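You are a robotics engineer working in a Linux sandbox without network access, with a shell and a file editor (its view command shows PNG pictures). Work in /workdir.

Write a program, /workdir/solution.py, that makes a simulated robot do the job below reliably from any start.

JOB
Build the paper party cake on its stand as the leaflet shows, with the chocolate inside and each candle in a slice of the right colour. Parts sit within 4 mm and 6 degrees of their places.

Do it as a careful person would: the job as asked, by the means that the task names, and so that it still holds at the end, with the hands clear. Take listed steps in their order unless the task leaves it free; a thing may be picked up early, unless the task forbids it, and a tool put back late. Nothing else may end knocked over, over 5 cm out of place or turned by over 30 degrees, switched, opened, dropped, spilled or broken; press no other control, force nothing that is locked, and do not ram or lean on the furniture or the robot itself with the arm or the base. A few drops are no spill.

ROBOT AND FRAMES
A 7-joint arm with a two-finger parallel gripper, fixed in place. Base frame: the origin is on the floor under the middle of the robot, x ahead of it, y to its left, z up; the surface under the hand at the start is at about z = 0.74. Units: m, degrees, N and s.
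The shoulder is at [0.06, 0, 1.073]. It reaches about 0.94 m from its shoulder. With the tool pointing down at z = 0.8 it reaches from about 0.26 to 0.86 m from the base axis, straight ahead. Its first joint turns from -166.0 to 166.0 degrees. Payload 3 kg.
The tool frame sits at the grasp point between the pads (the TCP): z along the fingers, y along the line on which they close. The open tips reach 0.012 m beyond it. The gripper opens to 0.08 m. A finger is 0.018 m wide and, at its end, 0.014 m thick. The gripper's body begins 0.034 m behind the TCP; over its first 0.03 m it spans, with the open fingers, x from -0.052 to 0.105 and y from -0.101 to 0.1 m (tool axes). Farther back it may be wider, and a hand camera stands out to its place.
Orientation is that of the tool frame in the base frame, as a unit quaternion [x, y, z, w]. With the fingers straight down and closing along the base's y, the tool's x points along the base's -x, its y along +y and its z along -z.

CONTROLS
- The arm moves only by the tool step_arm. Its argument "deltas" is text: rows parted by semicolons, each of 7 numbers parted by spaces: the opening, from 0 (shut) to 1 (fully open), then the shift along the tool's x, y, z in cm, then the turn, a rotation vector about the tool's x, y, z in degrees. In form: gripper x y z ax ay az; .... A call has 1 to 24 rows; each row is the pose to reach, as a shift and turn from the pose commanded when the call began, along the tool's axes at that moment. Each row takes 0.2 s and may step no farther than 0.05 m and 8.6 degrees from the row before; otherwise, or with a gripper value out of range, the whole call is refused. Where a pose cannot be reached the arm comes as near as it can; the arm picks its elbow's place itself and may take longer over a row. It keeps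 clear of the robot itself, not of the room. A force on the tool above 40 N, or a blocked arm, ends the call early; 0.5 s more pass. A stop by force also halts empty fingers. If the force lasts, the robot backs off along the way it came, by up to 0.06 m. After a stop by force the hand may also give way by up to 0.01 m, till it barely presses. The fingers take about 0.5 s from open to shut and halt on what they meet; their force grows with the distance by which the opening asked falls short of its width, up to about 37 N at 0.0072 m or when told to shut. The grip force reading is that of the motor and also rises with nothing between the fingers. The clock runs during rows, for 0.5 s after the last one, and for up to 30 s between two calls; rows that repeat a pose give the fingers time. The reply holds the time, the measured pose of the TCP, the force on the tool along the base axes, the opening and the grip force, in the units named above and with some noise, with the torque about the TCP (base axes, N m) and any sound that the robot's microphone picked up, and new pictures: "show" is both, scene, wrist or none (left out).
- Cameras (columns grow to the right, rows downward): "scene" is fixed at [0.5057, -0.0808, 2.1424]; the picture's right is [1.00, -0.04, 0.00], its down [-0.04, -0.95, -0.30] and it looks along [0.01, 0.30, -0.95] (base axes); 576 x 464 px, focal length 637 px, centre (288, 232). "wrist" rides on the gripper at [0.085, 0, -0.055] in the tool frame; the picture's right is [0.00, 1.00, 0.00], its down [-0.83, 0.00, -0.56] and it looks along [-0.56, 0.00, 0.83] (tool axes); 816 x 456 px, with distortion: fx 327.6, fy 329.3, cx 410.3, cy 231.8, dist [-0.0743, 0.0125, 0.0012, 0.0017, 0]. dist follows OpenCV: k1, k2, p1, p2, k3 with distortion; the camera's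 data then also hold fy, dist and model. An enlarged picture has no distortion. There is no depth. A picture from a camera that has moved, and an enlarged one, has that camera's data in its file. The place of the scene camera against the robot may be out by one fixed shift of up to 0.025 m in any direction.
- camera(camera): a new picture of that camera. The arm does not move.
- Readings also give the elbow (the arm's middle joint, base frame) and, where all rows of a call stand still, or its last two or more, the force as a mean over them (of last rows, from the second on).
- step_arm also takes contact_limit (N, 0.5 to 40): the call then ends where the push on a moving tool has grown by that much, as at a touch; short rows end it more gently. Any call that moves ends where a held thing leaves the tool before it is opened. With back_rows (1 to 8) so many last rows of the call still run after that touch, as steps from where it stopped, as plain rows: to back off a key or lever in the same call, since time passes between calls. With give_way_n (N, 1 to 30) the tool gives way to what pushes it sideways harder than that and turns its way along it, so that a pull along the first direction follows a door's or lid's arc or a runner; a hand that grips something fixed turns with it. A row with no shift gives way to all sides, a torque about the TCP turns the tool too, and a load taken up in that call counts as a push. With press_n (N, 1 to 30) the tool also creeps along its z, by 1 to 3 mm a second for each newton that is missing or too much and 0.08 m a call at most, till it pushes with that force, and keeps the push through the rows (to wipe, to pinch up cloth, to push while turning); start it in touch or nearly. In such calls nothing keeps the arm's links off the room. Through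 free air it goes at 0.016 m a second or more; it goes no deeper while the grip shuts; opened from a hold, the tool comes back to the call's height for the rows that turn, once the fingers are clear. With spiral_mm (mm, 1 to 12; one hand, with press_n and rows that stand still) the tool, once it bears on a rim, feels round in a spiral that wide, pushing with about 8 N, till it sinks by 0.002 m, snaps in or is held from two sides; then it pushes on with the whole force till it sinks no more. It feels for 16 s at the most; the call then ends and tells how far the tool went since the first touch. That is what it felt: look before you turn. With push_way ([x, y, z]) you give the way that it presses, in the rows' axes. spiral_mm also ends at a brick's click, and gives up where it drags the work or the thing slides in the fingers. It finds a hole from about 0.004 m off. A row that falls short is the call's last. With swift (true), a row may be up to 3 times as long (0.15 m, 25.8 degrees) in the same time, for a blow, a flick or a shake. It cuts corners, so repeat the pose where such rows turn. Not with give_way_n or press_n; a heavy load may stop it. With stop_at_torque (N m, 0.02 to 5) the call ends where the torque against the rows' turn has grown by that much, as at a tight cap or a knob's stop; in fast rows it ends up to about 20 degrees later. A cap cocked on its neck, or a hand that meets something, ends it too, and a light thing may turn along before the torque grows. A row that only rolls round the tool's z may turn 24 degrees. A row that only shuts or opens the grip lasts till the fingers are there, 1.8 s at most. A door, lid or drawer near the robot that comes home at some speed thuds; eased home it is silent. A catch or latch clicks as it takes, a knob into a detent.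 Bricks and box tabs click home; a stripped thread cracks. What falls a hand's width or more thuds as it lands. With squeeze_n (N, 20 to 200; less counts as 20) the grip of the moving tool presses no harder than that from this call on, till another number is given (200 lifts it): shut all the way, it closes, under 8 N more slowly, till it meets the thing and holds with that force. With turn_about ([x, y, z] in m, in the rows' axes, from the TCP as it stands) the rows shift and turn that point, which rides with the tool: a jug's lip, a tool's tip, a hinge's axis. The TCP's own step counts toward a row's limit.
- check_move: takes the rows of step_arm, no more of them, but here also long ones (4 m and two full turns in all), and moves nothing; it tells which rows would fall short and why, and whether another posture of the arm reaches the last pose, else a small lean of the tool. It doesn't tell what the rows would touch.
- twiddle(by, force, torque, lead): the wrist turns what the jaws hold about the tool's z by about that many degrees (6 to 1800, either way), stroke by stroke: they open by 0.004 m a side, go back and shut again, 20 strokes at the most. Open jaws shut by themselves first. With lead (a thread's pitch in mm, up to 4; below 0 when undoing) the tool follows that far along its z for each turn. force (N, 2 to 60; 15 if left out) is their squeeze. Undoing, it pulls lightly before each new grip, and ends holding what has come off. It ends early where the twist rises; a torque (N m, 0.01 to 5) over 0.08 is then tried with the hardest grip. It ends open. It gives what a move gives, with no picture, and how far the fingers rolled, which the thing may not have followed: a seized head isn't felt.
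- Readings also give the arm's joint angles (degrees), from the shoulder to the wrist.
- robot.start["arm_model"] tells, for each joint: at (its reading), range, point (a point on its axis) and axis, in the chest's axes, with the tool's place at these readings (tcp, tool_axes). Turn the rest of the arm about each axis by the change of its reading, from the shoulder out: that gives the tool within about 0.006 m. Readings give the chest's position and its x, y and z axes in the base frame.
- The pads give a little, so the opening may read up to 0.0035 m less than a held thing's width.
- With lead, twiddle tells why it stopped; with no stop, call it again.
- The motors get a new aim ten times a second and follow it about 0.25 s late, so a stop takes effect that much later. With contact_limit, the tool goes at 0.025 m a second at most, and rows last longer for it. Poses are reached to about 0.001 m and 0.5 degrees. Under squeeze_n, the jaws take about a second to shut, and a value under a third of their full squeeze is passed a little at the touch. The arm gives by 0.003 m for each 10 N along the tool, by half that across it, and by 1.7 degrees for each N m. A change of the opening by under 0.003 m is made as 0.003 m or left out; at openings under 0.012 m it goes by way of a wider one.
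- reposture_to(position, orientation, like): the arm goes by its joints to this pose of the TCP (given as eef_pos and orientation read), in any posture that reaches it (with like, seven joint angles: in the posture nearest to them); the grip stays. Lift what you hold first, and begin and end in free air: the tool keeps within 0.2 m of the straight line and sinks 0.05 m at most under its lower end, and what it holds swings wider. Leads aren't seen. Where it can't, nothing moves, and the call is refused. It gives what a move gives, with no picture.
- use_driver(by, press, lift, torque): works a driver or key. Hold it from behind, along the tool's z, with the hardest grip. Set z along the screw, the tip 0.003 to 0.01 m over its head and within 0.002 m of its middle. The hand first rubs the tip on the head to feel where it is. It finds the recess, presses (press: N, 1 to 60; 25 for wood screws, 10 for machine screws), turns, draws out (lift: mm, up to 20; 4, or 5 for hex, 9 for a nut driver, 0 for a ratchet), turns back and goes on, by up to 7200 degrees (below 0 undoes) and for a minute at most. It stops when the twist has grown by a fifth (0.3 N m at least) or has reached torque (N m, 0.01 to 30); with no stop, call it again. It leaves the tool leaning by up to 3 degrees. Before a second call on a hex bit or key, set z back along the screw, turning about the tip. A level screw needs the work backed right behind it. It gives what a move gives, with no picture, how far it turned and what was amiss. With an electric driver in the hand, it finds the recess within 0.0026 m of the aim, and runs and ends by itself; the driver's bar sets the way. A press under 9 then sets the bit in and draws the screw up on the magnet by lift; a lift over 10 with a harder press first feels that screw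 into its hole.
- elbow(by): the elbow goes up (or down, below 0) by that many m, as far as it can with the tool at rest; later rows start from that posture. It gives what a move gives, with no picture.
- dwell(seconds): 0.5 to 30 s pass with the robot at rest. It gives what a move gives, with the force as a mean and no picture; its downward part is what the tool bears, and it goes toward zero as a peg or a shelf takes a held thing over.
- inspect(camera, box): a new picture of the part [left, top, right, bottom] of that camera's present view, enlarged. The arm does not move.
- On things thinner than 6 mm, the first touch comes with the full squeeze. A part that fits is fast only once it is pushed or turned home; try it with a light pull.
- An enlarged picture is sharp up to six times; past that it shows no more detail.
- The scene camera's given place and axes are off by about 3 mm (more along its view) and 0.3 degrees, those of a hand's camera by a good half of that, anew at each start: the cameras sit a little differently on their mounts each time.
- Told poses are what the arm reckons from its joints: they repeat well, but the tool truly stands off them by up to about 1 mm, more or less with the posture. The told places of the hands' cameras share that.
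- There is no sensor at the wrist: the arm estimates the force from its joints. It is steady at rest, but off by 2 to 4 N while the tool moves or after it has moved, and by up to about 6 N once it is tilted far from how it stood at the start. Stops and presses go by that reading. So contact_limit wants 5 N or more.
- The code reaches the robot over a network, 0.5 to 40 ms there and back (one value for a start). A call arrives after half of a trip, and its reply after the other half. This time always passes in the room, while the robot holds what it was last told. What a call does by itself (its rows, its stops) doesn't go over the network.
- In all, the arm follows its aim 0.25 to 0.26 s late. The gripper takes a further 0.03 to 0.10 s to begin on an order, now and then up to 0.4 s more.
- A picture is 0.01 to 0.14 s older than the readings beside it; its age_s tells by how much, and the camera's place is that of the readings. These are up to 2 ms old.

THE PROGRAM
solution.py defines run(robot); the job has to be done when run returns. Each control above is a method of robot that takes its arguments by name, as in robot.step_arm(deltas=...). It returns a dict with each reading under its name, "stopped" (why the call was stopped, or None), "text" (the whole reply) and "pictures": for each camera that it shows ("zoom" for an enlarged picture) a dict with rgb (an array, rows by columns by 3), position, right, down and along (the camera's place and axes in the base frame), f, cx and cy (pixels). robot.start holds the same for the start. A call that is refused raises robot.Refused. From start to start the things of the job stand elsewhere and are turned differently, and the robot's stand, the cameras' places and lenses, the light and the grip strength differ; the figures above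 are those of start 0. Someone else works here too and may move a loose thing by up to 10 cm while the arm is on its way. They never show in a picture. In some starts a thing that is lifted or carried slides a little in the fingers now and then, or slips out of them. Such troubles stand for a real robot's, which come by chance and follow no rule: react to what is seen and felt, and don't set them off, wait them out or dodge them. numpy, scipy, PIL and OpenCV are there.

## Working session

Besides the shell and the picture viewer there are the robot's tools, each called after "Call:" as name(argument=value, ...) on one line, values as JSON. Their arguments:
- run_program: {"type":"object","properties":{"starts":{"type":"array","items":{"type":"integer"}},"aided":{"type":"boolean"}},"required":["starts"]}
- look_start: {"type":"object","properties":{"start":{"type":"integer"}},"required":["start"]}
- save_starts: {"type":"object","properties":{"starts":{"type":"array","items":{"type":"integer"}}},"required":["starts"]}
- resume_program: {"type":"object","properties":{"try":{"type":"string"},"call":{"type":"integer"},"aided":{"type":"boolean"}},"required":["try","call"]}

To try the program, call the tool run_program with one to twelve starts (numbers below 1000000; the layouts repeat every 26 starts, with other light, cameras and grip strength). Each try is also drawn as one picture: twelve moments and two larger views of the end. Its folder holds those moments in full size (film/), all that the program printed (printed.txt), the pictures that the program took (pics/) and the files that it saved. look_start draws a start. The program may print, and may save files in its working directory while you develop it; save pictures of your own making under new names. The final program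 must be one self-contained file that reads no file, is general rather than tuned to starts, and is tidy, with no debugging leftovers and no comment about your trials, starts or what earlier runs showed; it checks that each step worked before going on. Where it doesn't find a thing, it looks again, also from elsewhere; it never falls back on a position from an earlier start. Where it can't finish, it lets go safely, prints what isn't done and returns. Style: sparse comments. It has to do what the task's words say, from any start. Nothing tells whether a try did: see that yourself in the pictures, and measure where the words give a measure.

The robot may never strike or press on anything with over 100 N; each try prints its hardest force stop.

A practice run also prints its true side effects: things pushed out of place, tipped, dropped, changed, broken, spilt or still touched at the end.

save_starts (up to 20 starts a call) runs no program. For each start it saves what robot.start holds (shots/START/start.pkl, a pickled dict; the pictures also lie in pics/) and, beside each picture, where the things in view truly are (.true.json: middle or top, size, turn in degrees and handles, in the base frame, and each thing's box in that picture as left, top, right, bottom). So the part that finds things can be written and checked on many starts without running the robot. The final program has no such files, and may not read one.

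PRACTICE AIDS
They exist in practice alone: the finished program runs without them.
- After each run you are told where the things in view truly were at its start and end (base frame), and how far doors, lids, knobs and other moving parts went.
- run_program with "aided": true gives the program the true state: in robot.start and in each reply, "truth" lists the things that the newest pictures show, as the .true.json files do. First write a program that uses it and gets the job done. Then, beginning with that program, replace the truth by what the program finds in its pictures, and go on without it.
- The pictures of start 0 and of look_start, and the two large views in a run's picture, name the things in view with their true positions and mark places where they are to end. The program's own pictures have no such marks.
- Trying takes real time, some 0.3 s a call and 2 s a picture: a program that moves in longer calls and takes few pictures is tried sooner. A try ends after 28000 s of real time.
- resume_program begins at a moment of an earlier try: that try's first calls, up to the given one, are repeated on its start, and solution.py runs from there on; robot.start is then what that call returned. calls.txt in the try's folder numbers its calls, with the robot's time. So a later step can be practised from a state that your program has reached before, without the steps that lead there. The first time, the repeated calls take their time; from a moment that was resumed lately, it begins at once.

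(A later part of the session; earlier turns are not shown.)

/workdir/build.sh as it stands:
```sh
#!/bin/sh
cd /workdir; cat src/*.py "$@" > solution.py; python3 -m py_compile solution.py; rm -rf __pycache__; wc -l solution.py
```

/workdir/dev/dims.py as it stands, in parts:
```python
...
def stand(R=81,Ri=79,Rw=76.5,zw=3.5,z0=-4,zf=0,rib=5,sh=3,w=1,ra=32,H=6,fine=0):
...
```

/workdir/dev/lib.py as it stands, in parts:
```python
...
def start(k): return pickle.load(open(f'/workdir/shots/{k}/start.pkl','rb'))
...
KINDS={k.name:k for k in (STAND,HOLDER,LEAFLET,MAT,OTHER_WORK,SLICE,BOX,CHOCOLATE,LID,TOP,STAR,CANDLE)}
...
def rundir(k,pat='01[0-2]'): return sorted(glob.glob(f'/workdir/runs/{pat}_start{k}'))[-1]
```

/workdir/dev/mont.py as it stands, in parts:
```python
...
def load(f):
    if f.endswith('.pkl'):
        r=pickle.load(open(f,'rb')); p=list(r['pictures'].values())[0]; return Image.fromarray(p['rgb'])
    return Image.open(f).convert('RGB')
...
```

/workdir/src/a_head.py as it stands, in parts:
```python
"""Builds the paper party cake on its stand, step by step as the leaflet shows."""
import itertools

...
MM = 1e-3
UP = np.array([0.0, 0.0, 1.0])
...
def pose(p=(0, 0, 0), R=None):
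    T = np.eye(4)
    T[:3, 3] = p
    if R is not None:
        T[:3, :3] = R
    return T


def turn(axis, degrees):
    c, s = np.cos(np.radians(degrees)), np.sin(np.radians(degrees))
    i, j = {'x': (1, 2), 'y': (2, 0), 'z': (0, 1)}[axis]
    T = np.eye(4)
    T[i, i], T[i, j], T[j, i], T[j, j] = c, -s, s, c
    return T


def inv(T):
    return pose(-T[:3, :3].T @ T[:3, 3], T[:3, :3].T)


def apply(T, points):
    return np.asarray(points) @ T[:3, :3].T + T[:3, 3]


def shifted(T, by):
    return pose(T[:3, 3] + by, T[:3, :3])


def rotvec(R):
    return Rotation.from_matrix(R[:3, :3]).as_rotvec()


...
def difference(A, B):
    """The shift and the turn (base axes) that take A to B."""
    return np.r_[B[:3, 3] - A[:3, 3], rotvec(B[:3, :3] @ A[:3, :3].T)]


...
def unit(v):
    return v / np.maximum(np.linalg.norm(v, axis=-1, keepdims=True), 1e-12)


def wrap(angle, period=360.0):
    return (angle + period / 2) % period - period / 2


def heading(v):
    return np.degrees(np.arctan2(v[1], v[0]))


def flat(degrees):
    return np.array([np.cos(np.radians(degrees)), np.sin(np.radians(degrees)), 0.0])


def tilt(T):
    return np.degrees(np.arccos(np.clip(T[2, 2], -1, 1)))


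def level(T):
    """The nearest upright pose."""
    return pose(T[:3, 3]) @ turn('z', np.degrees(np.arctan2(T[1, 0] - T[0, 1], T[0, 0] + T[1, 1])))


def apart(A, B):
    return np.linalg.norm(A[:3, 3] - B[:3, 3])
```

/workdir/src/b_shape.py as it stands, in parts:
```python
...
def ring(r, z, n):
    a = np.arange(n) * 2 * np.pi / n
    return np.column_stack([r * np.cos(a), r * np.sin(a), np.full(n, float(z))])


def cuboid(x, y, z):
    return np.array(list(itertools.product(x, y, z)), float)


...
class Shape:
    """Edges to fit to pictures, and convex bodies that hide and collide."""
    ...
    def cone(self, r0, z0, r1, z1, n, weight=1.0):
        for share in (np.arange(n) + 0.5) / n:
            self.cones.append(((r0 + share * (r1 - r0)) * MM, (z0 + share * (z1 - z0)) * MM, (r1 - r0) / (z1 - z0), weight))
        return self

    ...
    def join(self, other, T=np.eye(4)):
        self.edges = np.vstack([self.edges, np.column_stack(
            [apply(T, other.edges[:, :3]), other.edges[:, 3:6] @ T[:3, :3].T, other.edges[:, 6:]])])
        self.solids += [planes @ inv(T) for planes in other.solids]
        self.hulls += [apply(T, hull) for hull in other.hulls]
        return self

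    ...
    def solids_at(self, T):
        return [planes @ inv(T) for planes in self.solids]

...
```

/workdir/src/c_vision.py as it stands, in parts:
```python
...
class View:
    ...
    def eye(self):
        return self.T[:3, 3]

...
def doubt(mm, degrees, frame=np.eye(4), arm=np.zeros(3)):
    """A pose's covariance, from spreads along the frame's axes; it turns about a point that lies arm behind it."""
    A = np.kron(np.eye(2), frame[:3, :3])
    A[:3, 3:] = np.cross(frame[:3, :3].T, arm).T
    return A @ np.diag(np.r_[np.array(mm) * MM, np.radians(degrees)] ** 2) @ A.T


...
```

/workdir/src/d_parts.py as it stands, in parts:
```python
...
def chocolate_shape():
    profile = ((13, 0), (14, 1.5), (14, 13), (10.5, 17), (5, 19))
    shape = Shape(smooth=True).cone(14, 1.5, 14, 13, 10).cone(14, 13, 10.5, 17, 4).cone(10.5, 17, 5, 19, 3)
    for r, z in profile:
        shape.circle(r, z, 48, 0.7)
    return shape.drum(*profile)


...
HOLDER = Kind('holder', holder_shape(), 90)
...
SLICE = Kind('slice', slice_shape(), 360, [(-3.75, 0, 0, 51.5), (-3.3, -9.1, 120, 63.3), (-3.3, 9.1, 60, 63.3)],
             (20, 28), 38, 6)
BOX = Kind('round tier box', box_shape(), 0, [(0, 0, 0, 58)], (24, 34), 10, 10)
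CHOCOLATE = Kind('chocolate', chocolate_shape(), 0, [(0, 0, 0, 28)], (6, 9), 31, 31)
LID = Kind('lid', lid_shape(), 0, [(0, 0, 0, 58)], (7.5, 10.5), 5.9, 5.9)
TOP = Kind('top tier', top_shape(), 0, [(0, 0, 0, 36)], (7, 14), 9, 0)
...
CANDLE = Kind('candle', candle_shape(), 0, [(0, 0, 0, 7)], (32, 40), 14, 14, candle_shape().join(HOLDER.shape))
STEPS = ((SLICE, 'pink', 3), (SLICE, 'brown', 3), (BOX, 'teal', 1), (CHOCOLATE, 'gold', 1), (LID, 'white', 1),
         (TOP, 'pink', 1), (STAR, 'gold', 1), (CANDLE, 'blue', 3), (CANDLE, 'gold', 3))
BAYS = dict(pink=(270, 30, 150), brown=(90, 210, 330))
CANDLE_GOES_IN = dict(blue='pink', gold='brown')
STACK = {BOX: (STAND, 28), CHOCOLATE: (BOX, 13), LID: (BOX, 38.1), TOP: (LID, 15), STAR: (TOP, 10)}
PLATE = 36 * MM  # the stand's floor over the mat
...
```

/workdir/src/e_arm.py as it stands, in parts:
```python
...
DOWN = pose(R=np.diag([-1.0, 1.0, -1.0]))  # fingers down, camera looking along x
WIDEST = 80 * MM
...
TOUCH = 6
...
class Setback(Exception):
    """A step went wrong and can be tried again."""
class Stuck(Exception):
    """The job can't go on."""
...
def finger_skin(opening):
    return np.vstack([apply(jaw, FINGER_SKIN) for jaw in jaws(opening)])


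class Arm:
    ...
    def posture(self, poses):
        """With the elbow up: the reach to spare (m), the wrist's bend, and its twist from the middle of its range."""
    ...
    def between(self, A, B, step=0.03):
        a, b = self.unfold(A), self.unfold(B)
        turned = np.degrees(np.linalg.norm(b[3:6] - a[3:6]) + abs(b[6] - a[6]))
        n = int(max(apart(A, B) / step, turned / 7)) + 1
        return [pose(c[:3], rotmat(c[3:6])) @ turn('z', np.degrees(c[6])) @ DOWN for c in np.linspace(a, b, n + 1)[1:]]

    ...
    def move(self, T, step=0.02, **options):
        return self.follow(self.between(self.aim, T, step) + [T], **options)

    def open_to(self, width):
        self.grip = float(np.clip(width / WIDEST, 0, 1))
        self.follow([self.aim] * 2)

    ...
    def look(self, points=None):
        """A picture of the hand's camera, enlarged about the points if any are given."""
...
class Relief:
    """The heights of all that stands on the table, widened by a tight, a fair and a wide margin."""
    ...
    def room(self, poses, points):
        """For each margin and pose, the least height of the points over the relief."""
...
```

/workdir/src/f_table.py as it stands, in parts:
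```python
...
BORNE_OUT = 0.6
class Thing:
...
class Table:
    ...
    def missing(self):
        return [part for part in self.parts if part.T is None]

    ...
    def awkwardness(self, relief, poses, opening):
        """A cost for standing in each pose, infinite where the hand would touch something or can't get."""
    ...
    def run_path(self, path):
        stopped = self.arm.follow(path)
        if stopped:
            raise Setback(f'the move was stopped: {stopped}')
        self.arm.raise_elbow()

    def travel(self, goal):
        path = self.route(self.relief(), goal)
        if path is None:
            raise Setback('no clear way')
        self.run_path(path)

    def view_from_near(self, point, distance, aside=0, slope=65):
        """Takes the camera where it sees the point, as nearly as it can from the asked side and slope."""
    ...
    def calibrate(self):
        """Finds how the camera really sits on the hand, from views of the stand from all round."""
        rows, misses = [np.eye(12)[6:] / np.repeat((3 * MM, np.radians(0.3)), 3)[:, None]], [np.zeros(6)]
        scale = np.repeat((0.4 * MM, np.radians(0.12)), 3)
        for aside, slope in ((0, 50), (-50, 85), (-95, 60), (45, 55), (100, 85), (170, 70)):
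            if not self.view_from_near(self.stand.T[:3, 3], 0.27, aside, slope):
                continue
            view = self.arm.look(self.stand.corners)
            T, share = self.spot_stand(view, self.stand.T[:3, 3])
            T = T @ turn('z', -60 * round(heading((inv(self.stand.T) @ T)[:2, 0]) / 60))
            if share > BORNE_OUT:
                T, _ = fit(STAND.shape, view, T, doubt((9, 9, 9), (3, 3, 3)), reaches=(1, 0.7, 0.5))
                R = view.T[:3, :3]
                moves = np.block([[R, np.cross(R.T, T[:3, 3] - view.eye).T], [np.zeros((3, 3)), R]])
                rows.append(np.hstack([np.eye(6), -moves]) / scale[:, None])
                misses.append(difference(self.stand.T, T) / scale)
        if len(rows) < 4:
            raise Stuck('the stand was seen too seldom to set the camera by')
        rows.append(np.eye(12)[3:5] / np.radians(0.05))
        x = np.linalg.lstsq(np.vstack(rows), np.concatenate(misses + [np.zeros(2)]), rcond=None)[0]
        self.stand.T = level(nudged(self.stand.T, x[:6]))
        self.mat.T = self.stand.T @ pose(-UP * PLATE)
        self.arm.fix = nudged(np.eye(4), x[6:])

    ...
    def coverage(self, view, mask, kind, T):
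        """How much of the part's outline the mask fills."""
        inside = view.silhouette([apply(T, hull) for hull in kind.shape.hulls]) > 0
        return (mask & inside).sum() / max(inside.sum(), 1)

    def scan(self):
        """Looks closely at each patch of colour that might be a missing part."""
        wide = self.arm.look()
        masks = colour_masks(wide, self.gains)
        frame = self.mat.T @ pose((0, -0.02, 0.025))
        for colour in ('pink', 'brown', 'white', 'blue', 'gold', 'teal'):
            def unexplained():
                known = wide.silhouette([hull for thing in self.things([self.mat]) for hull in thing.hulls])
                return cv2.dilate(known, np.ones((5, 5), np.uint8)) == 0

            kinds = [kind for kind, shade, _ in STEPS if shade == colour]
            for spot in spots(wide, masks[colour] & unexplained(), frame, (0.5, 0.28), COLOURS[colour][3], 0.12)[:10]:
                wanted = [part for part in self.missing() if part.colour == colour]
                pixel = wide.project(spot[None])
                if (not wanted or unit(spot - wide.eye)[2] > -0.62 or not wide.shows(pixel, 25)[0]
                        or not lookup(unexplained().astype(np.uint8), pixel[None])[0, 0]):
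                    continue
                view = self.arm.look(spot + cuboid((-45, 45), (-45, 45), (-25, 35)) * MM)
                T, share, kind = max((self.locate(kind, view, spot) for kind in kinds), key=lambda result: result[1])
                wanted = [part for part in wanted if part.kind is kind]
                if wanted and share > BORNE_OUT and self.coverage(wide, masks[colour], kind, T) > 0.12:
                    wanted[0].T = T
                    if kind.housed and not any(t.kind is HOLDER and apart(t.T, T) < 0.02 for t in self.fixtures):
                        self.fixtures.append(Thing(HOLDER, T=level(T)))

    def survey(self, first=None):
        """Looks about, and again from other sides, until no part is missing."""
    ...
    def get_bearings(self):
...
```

```bash
cd /workdir && python3 - <<'E'
import re
p='src/d_parts.py'; s=open(p).read()
s=s.replace('''    profile = ((13, 0), (14, 1.5), (14, 13), (10.5, 17), (5, 19))
    shape = Shape(smooth=True).cone(14, 1.5, 14, 13, 10).cone(14, 13, 10.5, 17, 4).cone(10.5, 17, 5, 19, 3)
''','''    profile = ((13.7, 0), (13.9, 10.8), (11.7, 14.6), (2.4, 19.2))
    shape = Shape(smooth=True).cone(*profile[0], *profile[1], 10).cone(*profile[1], *profile[2], 4)
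    shape.cone(*profile[2], *profile[3], 5)
''')
s=s.replace("STAR: (TOP, 10)}","STAR: (TOP, 10),\n         CANDLE: (SLICE, 24)}")
s=s.replace("CANDLE_GOES_IN =","BAY_RADIUS = 53.8 * MM\nCANDLE_GOES_IN =")
s=s.replace("[(0, 0, 0, 28)], (6, 9), 31, 31)","[(0, 0, 0, 28)], (6,), 31, 31)")
open(p,'w').write(s)
p='src/f_table.py'; s=open(p).read()
s=s.replace('''        for aside, slope in ((0, 50), (-50, 85), (-95, 60), (45, 55), (100, 85), (170, 70)):
            if not self.view_from_near(self.stand.T[:3, 3], 0.27, aside, slope):
''','''        for view_point in ((0.34, 0, 50), (0.26, -50, 85), (0.18, -95, 60), (0.18, -10, 50), (0.3, 45, 55),
                           (0.18, 100, 80), (0.22, 170, 70)):
            if not self.view_from_near(self.stand.T[:3, 3], *view_point):
''')
s=s.replace('''                if wanted and share > BORNE_OUT and self.coverage(wide, masks[colour], kind, T) > 0.12:
''','''                new = all(apart(part.T, T) > 0.015 for part in self.things() if part in self.parts)
                if wanted and new and share > BORNE_OUT and self.coverage(wide, masks[colour], kind, T) > 0.12:
''')
open(p,'w').write(s)
E
cat > src/g_job.py <<'E'
# ---------------------------------------------------------------- building

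PITCHES = (0, 10, -10, 20, -20, 30, -30, 40, -40)
GAP_TO_TAKE, GAP_TO_LEAVE = 10 * MM, 6 * MM
SEATED = 1.2 * MM

# on the host, at an offset in its frame, turned by yaw against the stand
Seat = namedtuple('Seat', 'host offset yaw')


def grasps(kind):
    """Poses of the tool in the part's frame, each with the width that it holds and a cost."""
    for (n, (x, y, across, width)), (m, tip), flip, pitch in itertools.product(
            enumerate(kind.grips), enumerate(kind.tips), (0, 180) if kind.period == 360 else (0,), PITCHES):
        height = tip + np.abs(flat(pitch)[:2]) @ (12, 9)
        grasp = pose(np.array([x, y, height]) * MM) @ turn('z', across - 90 + flip) @ DOWN @ turn('y', pitch)
        yield grasp, width * MM, 3 * (n > 0) + 1.5 * m + (abs(pitch) / 20) ** 1.5 + (pitch < 0) * abs(pitch) / 20


def spins(period):
    return np.array([turn('z', a) for a in range(0, 360, period or 15)])


def tip_height(grasp, width):
    return apply(grasp, finger_skin(width))[:, 2].min()


class Builder(Table):
    def built(self):
        return [part for part in self.parts if part.seat]

    def place_of(self, seat):
        return pose(apply(seat.host.T, seat.offset), self.stand.T[:3, :3]) @ turn('z', seat.yaw)

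    def seats(self, part):
        """The free places for this part in the cake."""
        if part.kind is SLICE:
            seats = [Seat(self.stand, tuple(flat(bay) * BAY_RADIUS), bay) for bay in BAYS[part.colour]]
        else:
            under, height = STACK[part.kind]
            seats = [Seat(host, (0, 0, height * MM), 0) for host in [self.stand] + self.built() if host.kind is under
                     and (part.kind is not CANDLE or host.colour == CANDLE_GOES_IN[part.colour])]
        return [seat for seat in seats if seat not in [other.seat for other in self.parts]]

    def waysides(self, part):
        """Clear places on the mat where the part can be set down to be taken anew."""
        if part.kind.housed:
            return []
        places = cuboid(np.arange(-0.33, 0.34, 0.03), np.arange(-0.155, 0.06, 0.03), [0])
        poses = np.array([self.mat.T @ pose(place) for place in places])
        relief = self.relief(part)
        radii = np.arange(0, 80, 8)
        clear = sum(relief.room(poses, ring(r, 1, 32) * MM)[Relief.WIDE].clip(-1e-6, 0).cumsum() * 0 for r in radii)
        return [Seat(self.mat, tuple(place), 0) for place in places[np.argsort(clear)[:6]]]

    def heights(self, kind, seat, grasp, width):
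        """How far over the seat the part first meets it, and how far over it the fingers must let go."""
        if seat.host is self.mat:
            return 0.0, 0.0
        return kind.entry, max(kind.rim + 1.5 * MM - tip_height(grasp, width), 0.0)

    def blindness(self, relief, poses, point):
        """A cost where something stands between the camera and the point, which is given in the tool's frame."""
        return 5 * (relief.room(poses, np.linspace(point, self.arm.mount[:3, 3], 25)[2:])[Relief.TIGHT] < 0)

    def best_landing(self, relief, kind, grasp, width, seats):
        """The least awkward seat for a part held like that: cost, seat and the tool's pose."""
        best = (np.inf, None, None)
        for seat in seats:
            entry, rise = self.heights(kind, seat, grasp, width)
            turns = spins(0 if seat.host is self.mat else kind.period)
            poses = shifted(self.place_of(seat), UP * rise) @ turns @ grasp
            cost = (self.awkwardness(relief, poses, width + GAP_TO_LEAVE)
                    + self.blindness(relief, poses, apply(inv(grasp), UP * (kind.rim + 3 * MM)))
                    + 0.3 * np.abs(self.arm.posture(poses)[2]) / 90)
            if cost.min() < best[0]:
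                best = (cost.min(), seat, poses[cost.argmin()])
        return best

    def choose(self, parts):
        """The best grasp on any of the parts; one that serves for a seat goes before one that needs a stop."""
        plans = []
        for part in parts:
            relief, kind = self.relief(part), part.kind
            for grasp, width, cost in grasps(kind):
                turned = spins(kind.period) @ grasp
                poses = part.T @ turned
                cost = (cost + self.awkwardness(relief, poses, width + GAP_TO_TAKE)
                        + self.blindness(relief, poses, apply(inv(grasp), UP * kind.height / 2))
                        + 0.3 * np.abs(self.arm.posture(poses)[2]) / 90)
                if np.isfinite(cost.min()):
                    landing = self.best_landing(relief, kind, grasp, width, self.seats(part))[0]
                    plans.append((cost.min() + min(landing, 30), part, turned[cost.argmin()], width))
        if not plans:
            raise Setback(f'no way to take the {parts[0]}')
        return min(plans, key=lambda plan: plan[0])

    # -- looking closely

    def close_up(self, *point_sets, margin=8 * MM):
        points = np.vstack(point_sets)
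        return self.arm.look(np.vstack([points + margin * axis for axis in np.vstack([np.eye(3), -np.eye(3)])]))

    def sight(self, part):
        """Sets a loose part's pose by a close picture."""
        view = self.close_up(part.corners)
        shape = part.kind.housed or part.kind.shape
        blockers = self.blockers(part, *[t for t in self.fixtures if t.kind is HOLDER and apart(t.T, part.T) < 0.02])
        spread = doubt((2, 2, 1), (3, 3, 3) if tilt(part.T) > 4 else (0.5, 0.5, 3))
        T, share = fit(shape, view, part.T, spread, blockers, reaches=(4, 3, 2, 1.2, 0.7, 0.5))
        if share < BORNE_OUT:
            self.lost_at, part.T = part.T[:3, 3], None
            raise Setback(f'the {part} is not where it was')
        part.T = T

    def sight_held(self, view):
        """Finds how the part sits in the fingers; it may have slid or swung."""
        kind, T = self.held.kind, view.tool @ self.in_hand
        swing = 1 if kind is CHOCOLATE else 5
        spread = doubt((2, 1, 2), (1, swing, 2), view.tool, T[:3, 3] - view.tool[:3, 3])
        best = fit(kind.shape, view, T, spread)
        if best[1] < 0.75:
            for x, z, pitch in itertools.product((0, -5, 5), (0, 5, 10), (0, -10, 10)):
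                guess = view.tool @ pose((x * MM, 0, z * MM)) @ turn('y', pitch) @ self.in_hand
                best = max(best, fit(kind.shape, view, guess, spread), key=lambda result: result[1] + 0.05 * (result is best))
        if best[1] < 0.5:
            raise Setback(f'the {self.held} is not seen in the fingers')
        self.in_hand = inv(view.tool) @ best[0]
        view.hand += kind.shape.solids_at(best[0])

    def sight_cake(self, view, host=None):
        """Sets the poses of the stand and all on it as this picture shows them."""
        things = [self.stand] + self.built()
        whole = Shape()
        for thing in things:
            whole.join(thing.kind.shape, inv(self.stand.T) @ thing.T)
        T, share = fit(whole, view, self.stand.T, doubt((1.5, 1.5, 1), (0.1, 0.1, 0.5)), self.blockers(*things))
        if share > 0.4:
            change = level(T) @ inv(self.stand.T)
            for thing in things:
                thing.T = change @ thing.T
        if host in self.parts:
            T, share = fit(host.kind.shape, view, host.T, doubt((0.7, 0.7, 0.3), (0.2, 0.2, 1.5)), self.blockers(host),
                           reaches=(1.5, 1, 0.7, 0.5))
            if share > 0.5:
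                host.T = T

    # -- taking and setting down

    def clear_of(self, part, tool):
        """The pose from which the open fingers come down on the part."""
        way = unit(UP - tool[:3, 1] * tool[2, 1])
        rise = (part.corners @ way).max() - (apply(tool, finger_skin(WIDEST)) @ way).min() + 10 * MM
        return shifted(tool, way * rise)

    def take(self, parts):
        arm = self.arm
        _, part, grasp, width = self.choose(parts)
        self.travel(self.clear_of(part, part.T @ grasp))
        arm.open_to(width + GAP_TO_TAKE)
        self.sight(part)
        if not np.isfinite(self.awkwardness(self.relief(part), (part.T @ grasp)[None], width + GAP_TO_LEAVE)[0]):
            raise Setback(f'the {part} has to be taken another way')
        above = self.clear_of(part, part.T @ grasp)
        arm.move(above)
        for _ in range(3):
            if arm.move(part.T @ grasp, contact_limit=TOUCH):
                arm.move(above)
                raise Setback(f'something is in the way at the {part}')
            self.sight(part)
            if apart(part.T @ grasp, arm.pose) < 1 * MM:
                break
        self.in_hand = inv(arm.pose) @ part.T
        arm.open_to(0)
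        if not max(width - 6 * MM, 1.5 * MM) < arm.opening < width + 3 * MM:
            arm.open_to(width + GAP_TO_TAKE)
            arm.move(above)
            raise Setback(f'the {part} was not gripped')
        self.held, self.width = part, width
        self.run_path(arm.between(arm.aim, shifted(arm.aim, UP * 20 * MM), 5 * MM))

    def over(self, seat, gap):
        """The tool's pose that holds the part so far over its seat, turned as little as need be."""
        T = self.place_of(seat)
        yaw = heading(level(inv(T) @ self.arm.pose @ self.in_hand)[:2, 0])
        period = 0 if seat.host is self.mat else self.held.kind.period
        return shifted(T @ turn('z', yaw - wrap(yaw, period) if period else yaw), UP * gap) @ inv(self.in_hand)

    def line_up(self, seat, gap):
        """Brings the held part over its seat, by pictures that show both."""
        arm, kind = self.arm, self.held.kind
        for attempt in range(5):
            around = apply(self.place_of(seat), ring(45, kind.rim / MM, 8) * MM)
            view = self.close_up(apply(arm.pose @ self.in_hand, kind.shape.corners), around, margin=4 * MM)
            self.sight_held(view)
            self.sight_cake(view, seat.host)
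            goal = self.over(seat, gap)
            miss = difference(arm.pose @ self.in_hand, goal @ self.in_hand)
            if attempt and np.hypot(*miss[:2]) < (0.4 + 0.1 * attempt) * MM and np.linalg.norm(miss[3:]) < np.radians(1):
                return
            if not np.isfinite(self.awkwardness(self.relief(), goal[None], self.width)[0]):
                raise Setback(f'the {self.held} has turned in the fingers')
            self.run_path(arm.between(arm.aim, shifted(goal, UP * 4 * MM)) + [shifted(goal, UP * 4 * MM), goal, goal])

    def lower(self, seat, entry, rise):
        """Lowers the part until it bears; returns how far over its seat it then is."""
        arm = self.arm
        for push in (TOUCH, 14, 25):
            goal = self.over(seat, rise or -(1 + 0.3 * push) * MM)
            arm.move(goal, 5 * MM, contact_limit=push)
            left = (arm.pose @ self.in_hand)[2, 3] - self.place_of(seat)[2, 3] - rise
            if left < SEATED or left > entry - 2 * MM:
                break
        return left

    def put(self):
        arm, part = self.arm, self.held
        grasp, relief = inv(self.in_hand), self.relief()
        cost, seat, tool = self.best_landing(relief, part.kind, grasp, self.width, self.seats(part))
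        if seat is None:
            cost, seat, tool = self.best_landing(relief, part.kind, grasp, self.width, self.waysides(part))
        if seat is None:
            raise Stuck(f'no way to set the {part} down')
        entry, rise = self.heights(part.kind, seat, grasp, self.width)
        entry = min(entry, 8 * MM) if part.kind is SLICE and False else entry
        self.travel(shifted(tool, UP * (entry - rise + 15 * MM)))
        self.line_up(seat, entry + 3 * MM)
        if self.lower(seat, entry, rise) > SEATED:
            self.run_path([self.over(seat, entry + 8 * MM)] if entry < 0.02 else arm.between(arm.aim, self.over(seat, entry + 8 * MM)))
            raise Setback(f'the {part} did not go home')
        part.T = shifted(arm.pose @ self.in_hand, -UP * rise)
        self.let_go(part)
        self.check(part, seat)

    def let_go(self, part):
        self.held = None
        self.arm.open_to(self.width + GAP_TO_LEAVE)
        self.arm.move(self.clear_of(part, self.arm.aim), 10 * MM)

    def check(self, part, seat):
        """Sees whether the part sits where it was put."""
        if part.kind is CHOCOLATE and seat.host is not self.mat:
            self.view_from_near(part.T[:3, 3], 0.18, 0, 85)
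        view = self.close_up(part.corners, margin=15 * MM)
        self.sight_cake(view)
        T, share = fit(part.kind.shape, view, part.T, doubt((1.5, 1.5, 1), (2, 2, 2)), self.blockers(part, *[seat.host] * (part.kind is CHOCOLATE)))
        if share < 0.45:
            self.lost_at, part.T = part.T[:3, 3], None
            raise Setback(f'the {part} is not where it was put')
        part.T = T
        if seat.host is not self.mat:
            if not self.sits(part, seat) and part.kind is not CHOCOLATE:
                raise Setback(f'the {part} sits badly')
            part.seat = seat

    def sits(self, part, seat):
        miss = inv(self.place_of(seat)) @ part.T
        yaw = wrap(heading(miss[:2, 0]), part.kind.period) if part.kind.period else 0
        return np.linalg.norm(miss[:3, 3]) < 3 * MM and np.hypot(tilt(miss), yaw) < 5

    # -- the whole job

    def recover(self):
        arm = self.arm
        if self.held and arm.opening < max(self.width - 8 * MM, 1.5 * MM):
            self.lost_at, self.held.T, self.held = arm.pose[:3, 3] * (1, 1, 0) + UP * self.mat.T[2, 3], None, None
        if not self.held:
            self.survey(self.lost_at)

    def build(self):
        self.lost_at = None
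        self.get_bearings()
        for kind, colour, count in STEPS:
            setbacks = 0
            while todo := [part for part in self.parts if (part.kind, part.colour) == (kind, colour) and not part.seat]:
                try:
                    if not self.held:
                        if not (seen := [part for part in todo if part.T is not None]):
                            raise Setback(f'the {todo[0]} was not found')
                        self.take(seen)
                    self.put()
                except Setback as setback:
                    print(f'Trying again: {setback}.')
                    setbacks += 1
                    if setbacks > 4 + count:
                        raise Stuck(str(setback))
                    self.recover()
        self.view_from_near(self.stand.T[:3, 3] + UP * 0.06, 0.3, 0, 50)


def run(robot):
    builder = Builder(Arm(robot))
    try:
        builder.build()
    except (Stuck, Setback, robot.Refused) as reason:
        print(f'Stopped: {reason}.')
    for part in builder.parts:
        if not part.seat:
            print(f'Not done: the {part} is not in its place.')
E
sed -i 's/^import itertools$/import itertools\nfrom collections import namedtuple/' src/a_head.py
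cat > dev/job_run.py <<'E'
import pickle,time,traceback
class Tap:
    """records every reply"""
    def __init__(s,robot): s.r=robot; s.start=robot.start; s.Refused=robot.Refused; s.log=[]
    def __getattr__(s,name):
        def f(**kw):
            r=getattr(s.r,name)(**kw); q=dict(r)
            if q.get('pictures'): q['pictures']={c:dict(p,rgb=cv2.imencode('.png',p['rgb'])[1]) for c,p in q['pictures'].items()}
            s.log.append((name,kw,q))
            if name=='step_arm' and (r['stopped'] or 'contact_limit' in kw or r.get('sound')):
                note('step',kw.get('contact_limit'),'stop:',r['stopped'],'F',np.round(r['force'],1),'z %.4f'%r['eef_pos'][2],'open %.1f'%(r['opening']*1000),r.get('sound') or '')
            return r
        return f
NOTES=[]
def note(*a): NOTES.append(f'[{len(TAP.log)}] '+' '.join(str(x) for x in a))
def _wrap(cls,name,after=None,before=None):
    g=getattr(cls,name)
    def f(self,*a,**k):
        b=before(self,*a,**k) if before else None
        r=g(self,*a,**k)
        if after: after(self,r,b,*a,**k)
        return r
    setattr(cls,name,f)
def _d(A,B): d=difference(A,B); return f'{(d[:3]/MM).round(1)} {np.degrees(d[3:]).round(1)}'
_fit=fit; SH=[]; FITS=[]
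def fit(shape,view,T,*a,**k):
    r=_fit(shape,view,T,*a,**k); SH.append(round(float(r[1]),2))
    FITS.append((len(TAP.log)-1,next((n for n,v in globals().items() if isinstance(v,Kind) and shape in (v.shape,v.housed)),'cake'),r[0],r[1],view.T)); return r
def _sh():
    s=SH[:] if len(SH)<5 else [SH[0],'..',max(SH)]; SH.clear(); return s
_wrap(Builder,'choose',lambda s,r,b,*a: note('CHOOSE',r[1],'cost %.1f'%r[0],'pitch %.0f'%np.degrees(np.arcsin(r[2][2,0])),'w',r[3],'tip %.1f'%(tip_height(r[2],r[3])/MM),'r %.2f'%np.hypot(*r[1].T[:2,3])))
_wrap(Builder,'sight',lambda s,r,b,p: note(' sight',_d(b,p.T),_sh()),lambda s,p:(SH.clear(),p.T)[1])
_wrap(Builder,'sight_held',lambda s,r,b,v: note(' held',_d(b,s.in_hand),_sh(),'open %.1f'%(s.arm.opening/MM)),lambda s,v:(SH.clear(),s.in_hand)[1])
_wrap(Builder,'sight_cake',lambda s,r,b,v,h=None: note(' cake',_d(b[0],s.stand.T),_d(b[1],h.T) if h in s.parts else '',_sh()),lambda s,v,h=None:(SH.clear(),(s.stand.T,h and h.T))[1])
_wrap(Builder,'lower',lambda s,r,b,*a: note(' left %.1f'%(r/MM)))
_wrap(Builder,'sits',lambda s,r,b,p,seat: note(' SITS',p,r,((inv(s.place_of(seat))@p.T)[:3,3]/MM).round(1),'tilt %.1f'%tilt(p.T),'yaw %.1f'%wrap(heading((inv(s.place_of(seat))@p.T)[:2,0])),_sh()))
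_wrap(Builder,'get_bearings',lambda s,r,b: (note('fix',(s.arm.fix[:3,3]/MM).round(1),np.degrees(rotvec(s.arm.fix)).round(2),'stand',s.stand.T[:3,3],'missing',[str(p) for p in s.missing()]),
    pickle.dump(dict(fix=s.arm.fix,gains=s.gains,things=[(x.kind.name,x.colour,x.T) for x in s.fixtures+s.parts]),open('world.pkl','wb'))))
_print=print
def print(*a): note('PRINT',*a); _print(f'[{len(TAP.log)}]',*a)
_run=run
def run(robot):
    global TAP,MOST_CALLS
    MOST_CALLS=DEV_CALLS
    np.set_printoptions(precision=4,suppress=True,linewidth=200)
    TAP=Tap(robot); t=time.process_time()
    try: _run(TAP)
    except Exception: print(traceback.format_exc()[-700:])
    finally:
        _print('calls',len(TAP.log),'cpu %.0f'%(time.process_time()-t),'clock',TAP.log[-1][2].get('clock') if TAP.log else 0)
        open('notes.txt','w').write('\n'.join(NOTES)+'\n')
        pickle.dump(dict(start=robot.start,log=TAP.log,fits=FITS),open('log.pkl','wb'))
DEV_CALLS=700
E
cat > /tmp/plan.py <<'E'
exec(open('/workdir/dev/lib.py').read())
class R0:
    def __init__(s,st): s.start=st
def world(k,pat='01[0-2]'):
    d=rundir(k,pat); W=pickle.load(open(d+'/world.pkl','rb')); b=Builder(Arm(R0(start(k))))
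    th=W['things']; n=len(b.parts)
    b.stand.T,b.mat.T,b.leaflet.T=[t[2] for t in th[:3]]
    b.fixtures+= [Thing(KINDS[a],c,T) for a,c,T in th[3:-n]]
    for p,t in zip(b.parts,th[-n:]): p.T=t[2]
    return b
if __name__=='__main__':
  for k in map(int,sys.argv[1:]):
    b=world(k); out=[]; t0=time.time()
    for kind,colour,count in STEPS:
        for _ in range(count):
            todo=[p for p in b.parts if (p.kind,p.colour)==(kind,colour) and not p.seat]
            try:
                c,p,g,w=b.choose(todo)
                c2,seat,tool=b.best_landing(b.relief(p),kind,g,w,b.seats(p))
                out.append(f"{kind.name[:2]}{c:.0f}/{c2:.0f}p{np.degrees(np.arcsin(g[2,0])):.0f}"+('s' if w>0.06 else ''))
            except Setback as e: out.append(kind.name[:2]+'NONE'); p=todo[0]; seat=None
            seat=seat or b.seats(p)[0]; p.seat=seat; p.T=b.place_of(seat)
    print(k,*out,'%.0fs'%(time.time()-t0))
E
./build.sh dev/job_run.py; python3 /tmp/plan.py 0 1 2 3 4 5 6 7 8 9 10 11 12 13
```

```text
1349 solution.py
0 sl0/0p0 sl0/0p10 sl1/1p10 sl1/1p10 sl2/1p10 sl3/1p10 ro1/0p20 ch5/0p-40 li1/0p10 to0/0p10 st0/0p0 ca4/4p10 ca5/4p10 ca6/5p-10 ca3/1p-20 ca4/0p-30 ca4/4p10 4s
1 sl0/0p0 sl1/0p10 sl6/0p20s sl2/1p10 sl3/1p10 sl4/2p0 ro1/0p20 ch5/0p20 li0/0p0 to0/0p10 st0/0p0 ca5/4p10 ca5/4p10 ca6/5p-10 ca3/1p-20 ca4/0p-30 ca4/4p10 3s
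2 sl0/0p0 sl1/0p20 sl2/1p20 sl2/1p10 sl3/1p10 sl3/1p10 ro0/0p10 ch3/0p20 li1/0p20 to0/0p0 st1/0p0 ca5/2p-20 ca5/0p40 ca5/4p10 ca4/0p-30 ca4/2p-20 ca5/5p10 3s
3 sl0/0p0 sl1/0p10 sl3/0p20 sl1/1p0 sl3/1p10 sl3/1p10 ro1/0p-10 ch1/0p10 li0/0p10 to0/0p10 st0/0p0 ca4/4p10 ca5/4p10 ca6/5p-10 ca3/1p-20 ca4/0p-30 ca4/4p10 4s
4 sl0/0p0 sl1/0p10 sl11/3p-30s sl1/1p0 sl3/1p0 sl34/infp10s ro1/0p10 ch3/0p0 li0/0p10 to4/0p-20 st0/0p0 ca4/4p10 ca5/5p10 ca6/5p-10 ca3/1p-20 ca4/0p-30 ca4/4p10 3s
5 sl0/0p0 sl0/0p0 sl1/0p0 sl1/1p0 sl2/1p10 slNONE ro0/0p10 chNONE li1/0p10 to0/0p0 st0/0p0 ca4/4p10 ca5/2p-20 ca5/5p10 ca4/0p-30 ca5/4p10 ca7/6p-10 3s
6 sl1/0p0 sl1/0p20 sl2/0p20 sl2/1p10 sl2/1p10 sl3/1p10 ro1/0p0 ch4/0p30 li0/0p10 to0/0p0 st1/0p0 ca5/4p10 ca5/2p-20 ca5/4p10 ca4/0p-30 ca4/2p-20 ca5/5p10 4s
7 sl1/0p10 sl1/0p0 sl2/0p30 sl2/1p0 sl2/1p10 sl3/1p10 ro1/0p20 ch1/0p10 li0/0p0 to0/0p10 st0/0p0 ca5/4p10 ca5/2p-20 ca5/4p10 ca4/1p-20 ca4/0p-30 ca5/5p10 4s
8 sl0/0p0 sl1/0p10 sl1/0p0 sl1/1p0 sl1/1p0 sl5/1p0 ro0/0p10 ch2/0p20 li0/0p0 to2/0p10 st0/0p0 ca4/4p10 ca5/4p10 ca6/5p-10 ca3/1p-20 ca4/0p-30 ca4/4p10 3s
9 sl0/0p0 sl2/0p20 sl4/0p-10s sl2/1p10 sl3/1p10 sl3/2p10 ro1/0p10 ch1/0p10 li0/0p10 to0/0p0 st0/0p0 ca4/4p10 ca5/4p10 ca6/5p-10 ca3/1p-20 ca4/0p-30 ca4/4p10 3s
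10 sl0/0p0 sl1/0p20 sl2/0p30 sl1/1p10 sl2/1p10 sl4/1p10 ro1/0p-10 ch1/0p10 li0/0p10 to0/0p0 st0/0p0 ca5/4p10 ca4/2p-20 ca5/4p10 ca4/1p-20 ca4/0p-30 ca5/5p10 4s
11 sl0/0p0 sl1/0p10 sl2/0p20 sl1/1p0 sl2/1p10 sl7/5p20 ro0/0p10 chNONE li0/0p10 to11/0p40 st1/0p10 ca5/4p10 ca4/2p-20 ca5/4p10 ca4/0p-30 ca5/4p10 ca5/3p-20 3s
12 sl0/0p0 sl1/0p20 sl9/2p-30s sl1/1p10 sl2/1p10 sl2/1p10 ro0/0p0 ch4/0p10 li0/0p0 to0/0p10 st0/0p0 ca5/4p10 ca5/4p10 ca6/5p-10 ca3/1p-20 ca4/0p-30 ca4/4p10 3s
13 sl0/0p0 sl1/1p10 sl5/0p10s sl1/1p10 sl2/2p0 sl2/1p10 ro1/0p10 ch6/0p10 li0/0p0 to0/0p10 st0/0p0 ca5/4p10 ca5/4p10 ca6/5p-10 ca3/1p-20 ca4/0p-30 ca4/4p10 3s
```

Call:
run_program(starts=[3])

```text
start 3: the program ran to its end; ended at 610 s after 495 calls; force stops 0; side effects: none; picture: runs/012_start3/film.png
truly, at the start (base frame, m): cake slice box middle [0.416, 0.586, 0.768], turned -45.0 degrees; paper candle middle [0.622, 0.375, 0.782], turned -45.0 degrees; cake slice box middle [0.26, 0.448, 0.768], turned 152.0 degrees; paper candle middle [0.654, 0.343, 0.782], turned -45.0 degrees; cake slice box middle [0.216, 0.739, 0.766], turned -29.0 degrees; paper candle middle [0.615, 0.304, 0.782], turned -45.0 degrees; cake slice box middle [0.322, 0.332, 0.768], turned 41.0 degrees; paper candle middle [0.686, 0.311, 0.782], turned -45.0 degrees; cake slice box middle [0.188, 0.541, 0.768], turned -147.0 degrees; paper candle middle [0.583, 0.336, 0.782], turned -45.0 degrees; cake slice box middle [0.255, 0.623, 0.768], turned -153.0 degrees; paper candle middle [0.647, 0.272, 0.782], turned -45.0 degrees; round tier box middle [0.673, 0.43, 0.767], turned 61.0 degrees; foil-wrapped chocolate middle [0.742, 0.255, 0.758], turned -45.0 degrees; round tier lid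 middle [0.578, 0.098, 0.761], turned -61.0 degrees; small top tier middle [0.596, 0.21, 0.761], turned -51.0 degrees
truly, at the end (base frame, m): cake slice box middle [0.467, 0.487, 0.804], turned -166.0 degrees; paper candle middle [0.622, 0.375, 0.782], turned -45.0 degrees; cake slice box middle [0.431, 0.451, 0.804], turned -107.0 degrees; paper candle middle [0.654, 0.343, 0.782], turned -45.0 degrees; cake slice box middle [0.529, 0.425, 0.804], turned 76.0 degrees; paper candle middle [0.615, 0.304, 0.782], turned -45.0 degrees; cake slice box middle [0.494, 0.388, 0.804], turned 15.0 degrees; paper candle middle [0.686, 0.311, 0.782], turned -45.0 degrees; cake slice box middle [0.445, 0.401, 0.804], turned -45.0 degrees; paper candle middle [0.583, 0.336, 0.782], turned -45.0 degrees; cake slice box middle [0.517, 0.473, 0.804], turned 136.0 degrees; paper candle middle [0.647, 0.272, 0.782], turned -45.0 degrees; round tier box middle [0.481, 0.435, 0.835], turned 133.0 degrees; round tier lid middle [0.48, 0.435, 0.863], turned 14.0 degrees; small top tier middle [0.48, 0.435, 0.878], turned 8.0 degrees; star topper middle [0.397, 0.556, 0.753], turned -51.0 degrees
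[253] Trying again: the gold star is not where it was put.
[302] Trying again: the gold star was not found.
[352] Trying again: the gold star was not found.
[400] Trying again: the gold star was not found.
[450] Trying again: the gold star was not found.
[495] Trying again: the gold star was not found.
[495] Stopped: the gold star was not found.
[495] Not done: the gold star is not in its place.
[495] Not done: the blue candle is not in its place.
[495] Not done: the blue candle is not in its place.
[495] Not done: the blue candle is not in its place.
[495] Not done: the yellow candle is not in its place.
[495] Not done: the yellow candle is not in its place.
[495] Not done: the yellow candle is not in its place.
calls 495 cpu 48 clock None
```

```bash
cd /workdir && cut -c1-150 runs/012_start3/notes.txt | awk 'NR<=34 || /CHOOSE|SITS|PRINT|left/' | head -80; echo ...; sed -n '/CHOOSE gold star/,/PRINT/p' runs/012_start3/notes.txt | cut -c1-150
```

```text
[42] fix [ 0.1  1.1 -0.9] [ 0.04 -0.11 -0.15] stand [0.481  0.4376 0.7859] missing []
[42] CHOOSE pink slice cost 0.4 pitch 0 w 0.051500000000000004 tip 20.0 r 0.71
[46]  sight [ 0.9 -0.   0. ] [-0.2  0.  -0.2] [0.94]
[48] step 6 stop: None F [ 0.6 -1.1  1.5] z 0.7814 open 62.0 
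[49]  sight [ 0.   0.1 -0. ] [ 0.  -0.1 -0. ] [0.92]
[54]  held [-0.9 -1.   0.6] [ 0.1  0.1 -0.8] [0.68, '..', 0.68] open 49.2
[54]  cake [-0.1 -0.2 -0.1] [0. 0. 0.]  [0.9]
[56]  held [-0.1 -0.1  0.1] [0.  0.  0.1] [0.64, '..', 0.64] open 49.2
[56]  cake [0.2 0.2 0.1] [ 0.   0.  -0.2]  [0.86]
[58]  held [-0. -0.  0.] [0.  0.  0.2] [0.64, '..', 0.64] open 49.2
[58]  cake [ 0.1 -0.2  0.1] [ 0.  0. -0.]  [0.86]
[59] step 6 stop: stopped in row 10: the force on the tool changed by as much as was asked; the commanded pose now lies on the row's line, as far alon
[59]  left -0.4
[62]  cake [-0.1  0.1 -0.1] [0.  0.  0.1]  [0.82]
[62]  SITS pink slice True [ 0.5  0.3 -0.5] tilt 0.3 yaw -0.7 [0.82]
[62] CHOOSE pink slice cost 1.1 pitch 10 w 0.051500000000000004 tip 20.0 r 0.57
[65]  sight [-0.3  0.6 -0.4] [ 0.   0.1 -0. ] [0.96]
[67] step 6 stop: None F [ 0.  -0.4 -1.1] z 0.7837 open 61.2 
[68]  sight [0.  0.5 0.2] [ 0.   0.1 -0.1] [0.93]
[73]  held [-1.1 -1.2  0.7] [-0.1 -0.1 -0.3] [0.67, '..', 0.67] open 49.1
[73]  cake [-0.3  0.1  0.4] [0. 0. 0.]  [0.74]
[75]  held [-0.1 -0.1  0. ] [ 0.  -0.1  0. ] [0.66, '..', 0.67] open 49.1
[75]  cake [-0.1  0.1 -0.2] [0. 0. 0.]  [0.74]
[77]  held [0. 0. 0.] [-0.  0.  0.] [0.67, '..', 0.67] open 49.1
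[77]  cake [ 0.4 -0.1  0.1] [ 0.  0. -0.]  [0.73]
[79]  held [ 0.  0. -0.] [-0.  0. -0.] [0.67, '..', 0.67] open 49.1
[79]  cake [-0.3 -0.  -0. ] [0. 0. 0.]  [0.75]
[80] step 6 stop: stopped in row 10: the force on the tool changed by as much as was asked; the commanded pose now lies on the row's line, as far alon
[80]  left -1.2
[83]  cake [ 0.1  0.1 -0.2] [0.  0.  0.1]  [0.7]
[83]  SITS pink slice True [1.4 1.5 0.1] tilt 0.1 yaw 0.3 [0.94]
[83] CHOOSE pink slice cost 3.4 pitch 20 w 0.051500000000000004 tip 20.0 r 0.76
[87]  sight [-0.1  0.6 -0.5] [-0.2  0.2 -0.1] [0.93]
[89] step 6 stop: None F [0.6 0.  0.6] z 0.7823 open 61.1 
[98]  left -0.6
[101]  SITS pink slice True [ 0.1 -0.5 -0.1] tilt 0.1 yaw 0.7 [0.92]
[101] CHOOSE brown slice cost 1.4 pitch 0 w 0.051500000000000004 tip 20.0 r 0.67
[119]  left -1.1
[122]  SITS brown slice True [-0.4  1.3 -1.7] tilt 1.1 yaw 1.4 [0.83]
[122] CHOOSE brown slice cost 2.4 pitch 20 w 0.051500000000000004 tip 20.0 r 0.46
[136]  left -0.7
[139]  SITS brown slice True [ 0.2  0.  -0.4] tilt 0.2 yaw 0.7 [0.97]
[139] CHOOSE brown slice cost 3.2 pitch 20 w 0.051500000000000004 tip 20.0 r 0.52
[155]  left -0.6
[158]  SITS brown slice True [ 0.3 -0.9 -2. ] tilt 1.4 yaw -2.1 [0.78]
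[158] CHOOSE teal round tier box cost 1.7 pitch -10 w 0.058 tip 24.0 r 0.79
[174]  left -0.4
[177]  SITS teal round tier box True [ 1.5 -1.6 -0.4] tilt 0.1 yaw 164.7 [0.72]
[177] CHOOSE gold chocolate cost 0.4 pitch 0 w 0.028 tip 6.0 r 0.79
[192]  left -0.2
[196]  SITS gold chocolate True [ 0.2 -1.9  2. ] tilt 1.1 yaw -89.7 [0.88]
[196] CHOOSE white lid cost 0.5 pitch 10 w 0.058 tip 7.5 r 0.59
[211]  left 0.9
[214]  SITS white lid True [-0.2 -0.2  0.3] tilt 0.1 yaw 74.7 [0.86]
[214] CHOOSE pink top tier cost 0.5 pitch 10 w 0.036000000000000004 tip 7.0 r 0.63
[227]  left -0.4
[230]  SITS pink top tier True [ 0.5 -1.  -1.2] tilt 0.3 yaw 60.3 [0.92]
[230] CHOOSE gold star cost 0.4 pitch 0 w 0.007200000000000001 tip 41.0 r 0.73
[250]  left -2.8
[253] PRINT Trying again: the gold star is not where it was put.
[302] PRINT Trying again: the gold star was not found.
[352] PRINT Trying again: the gold star was not found.
[400] PRINT Trying again: the gold star was not found.
[450] PRINT Trying again: the gold star was not found.
[495] PRINT Trying again: the gold star was not found.
[495] PRINT Stopped: the gold star was not found.
[495] PRINT Not done: the gold star is not in its place.
[495] PRINT Not done: the blue candle is not in its place.
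[495] PRINT Not done: the blue candle is not in its place.
[495] PRINT Not done: the blue candle is not in its place.
[495] PRINT Not done: the yellow candle is not in its place.
[495] PRINT Not done: the yellow candle is not in its place.
[495] PRINT Not done: the yellow candle is not in its place.
...
[230] CHOOSE gold star cost 0.4 pitch 0 w 0.007200000000000001 tip 41.0 r 0.73
[233]  sight [ 0.7 -0.3  0.3] [ 0.2  0.4 -0. ] [0.9]
[235] step 6 stop: None F [-0.1 -1.3  0.1] z 0.8036 open 17.5 
[236]  sight [-0.2  0.  -0.3] [0.2 0.2 0. ] [0.89]
[240]  held [-8.2 -1.1  0.6] [-0.3 -9.4 -0.5] [0.41, '..', 0.61] open 7.2
[240]  cake [ 0.8  0.4 -0.1] [0.  0.  0.1] [-0.1  0.4 -0. ] [-0.  -0.   0.1] [0.6, 0.93]
[242]  held [-7.5 -0.   8.6] [  0.6 -10.1  -2.4] [0.57, '..', 0.69] open 7.2
[242]  cake [ 0.1  0.3 -0.7] [0.  0.  0.1] [ 0.   0.1 -0.5] [0.  0.  0.1] [0.61, 0.84]
[244]  held [-0.1  0.1  0.4] [ 0.  -0.9 -0.3] [0.68, '..', 0.71] open 7.2
[244]  cake [-0.3 -0.1  0.1] [0. 0. 0.] [-0.1 -0.2  0.1] [-0.1  0.1  0.1] [0.58, 0.83]
[246]  held [-11.9   0.5   1.2] [ -0.2 -10.8  -0.3] [0.64, '..', 0.72] open 7.2
[246]  cake [ 0.1 -0.1  0.2] [ 0.  0. -0.] [ 0.2 -0.1  0.1] [-0.1  0.   0. ] [0.58, 0.84]
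[248]  held [ 8.9 -0.3  1.9] [0.  7.8 0.2] [0.68, '..', 0.75] open 7.2
[248]  cake [-0.2  0.2 -0.2] [0. 0. 0.] [-0.1  0.1 -0.1] [-0.  0.  0.] [0.58, 0.91]
[250] step 6 stop: None F [-0.3  2.1 -0.3] z 0.9419 open 7.2 
[250]  left -2.8
[253]  cake [0.3 0.1 0.1] [0. 0. 0.]  [0.58]
[253] PRINT Trying again: the gold star is not where it was put.
```

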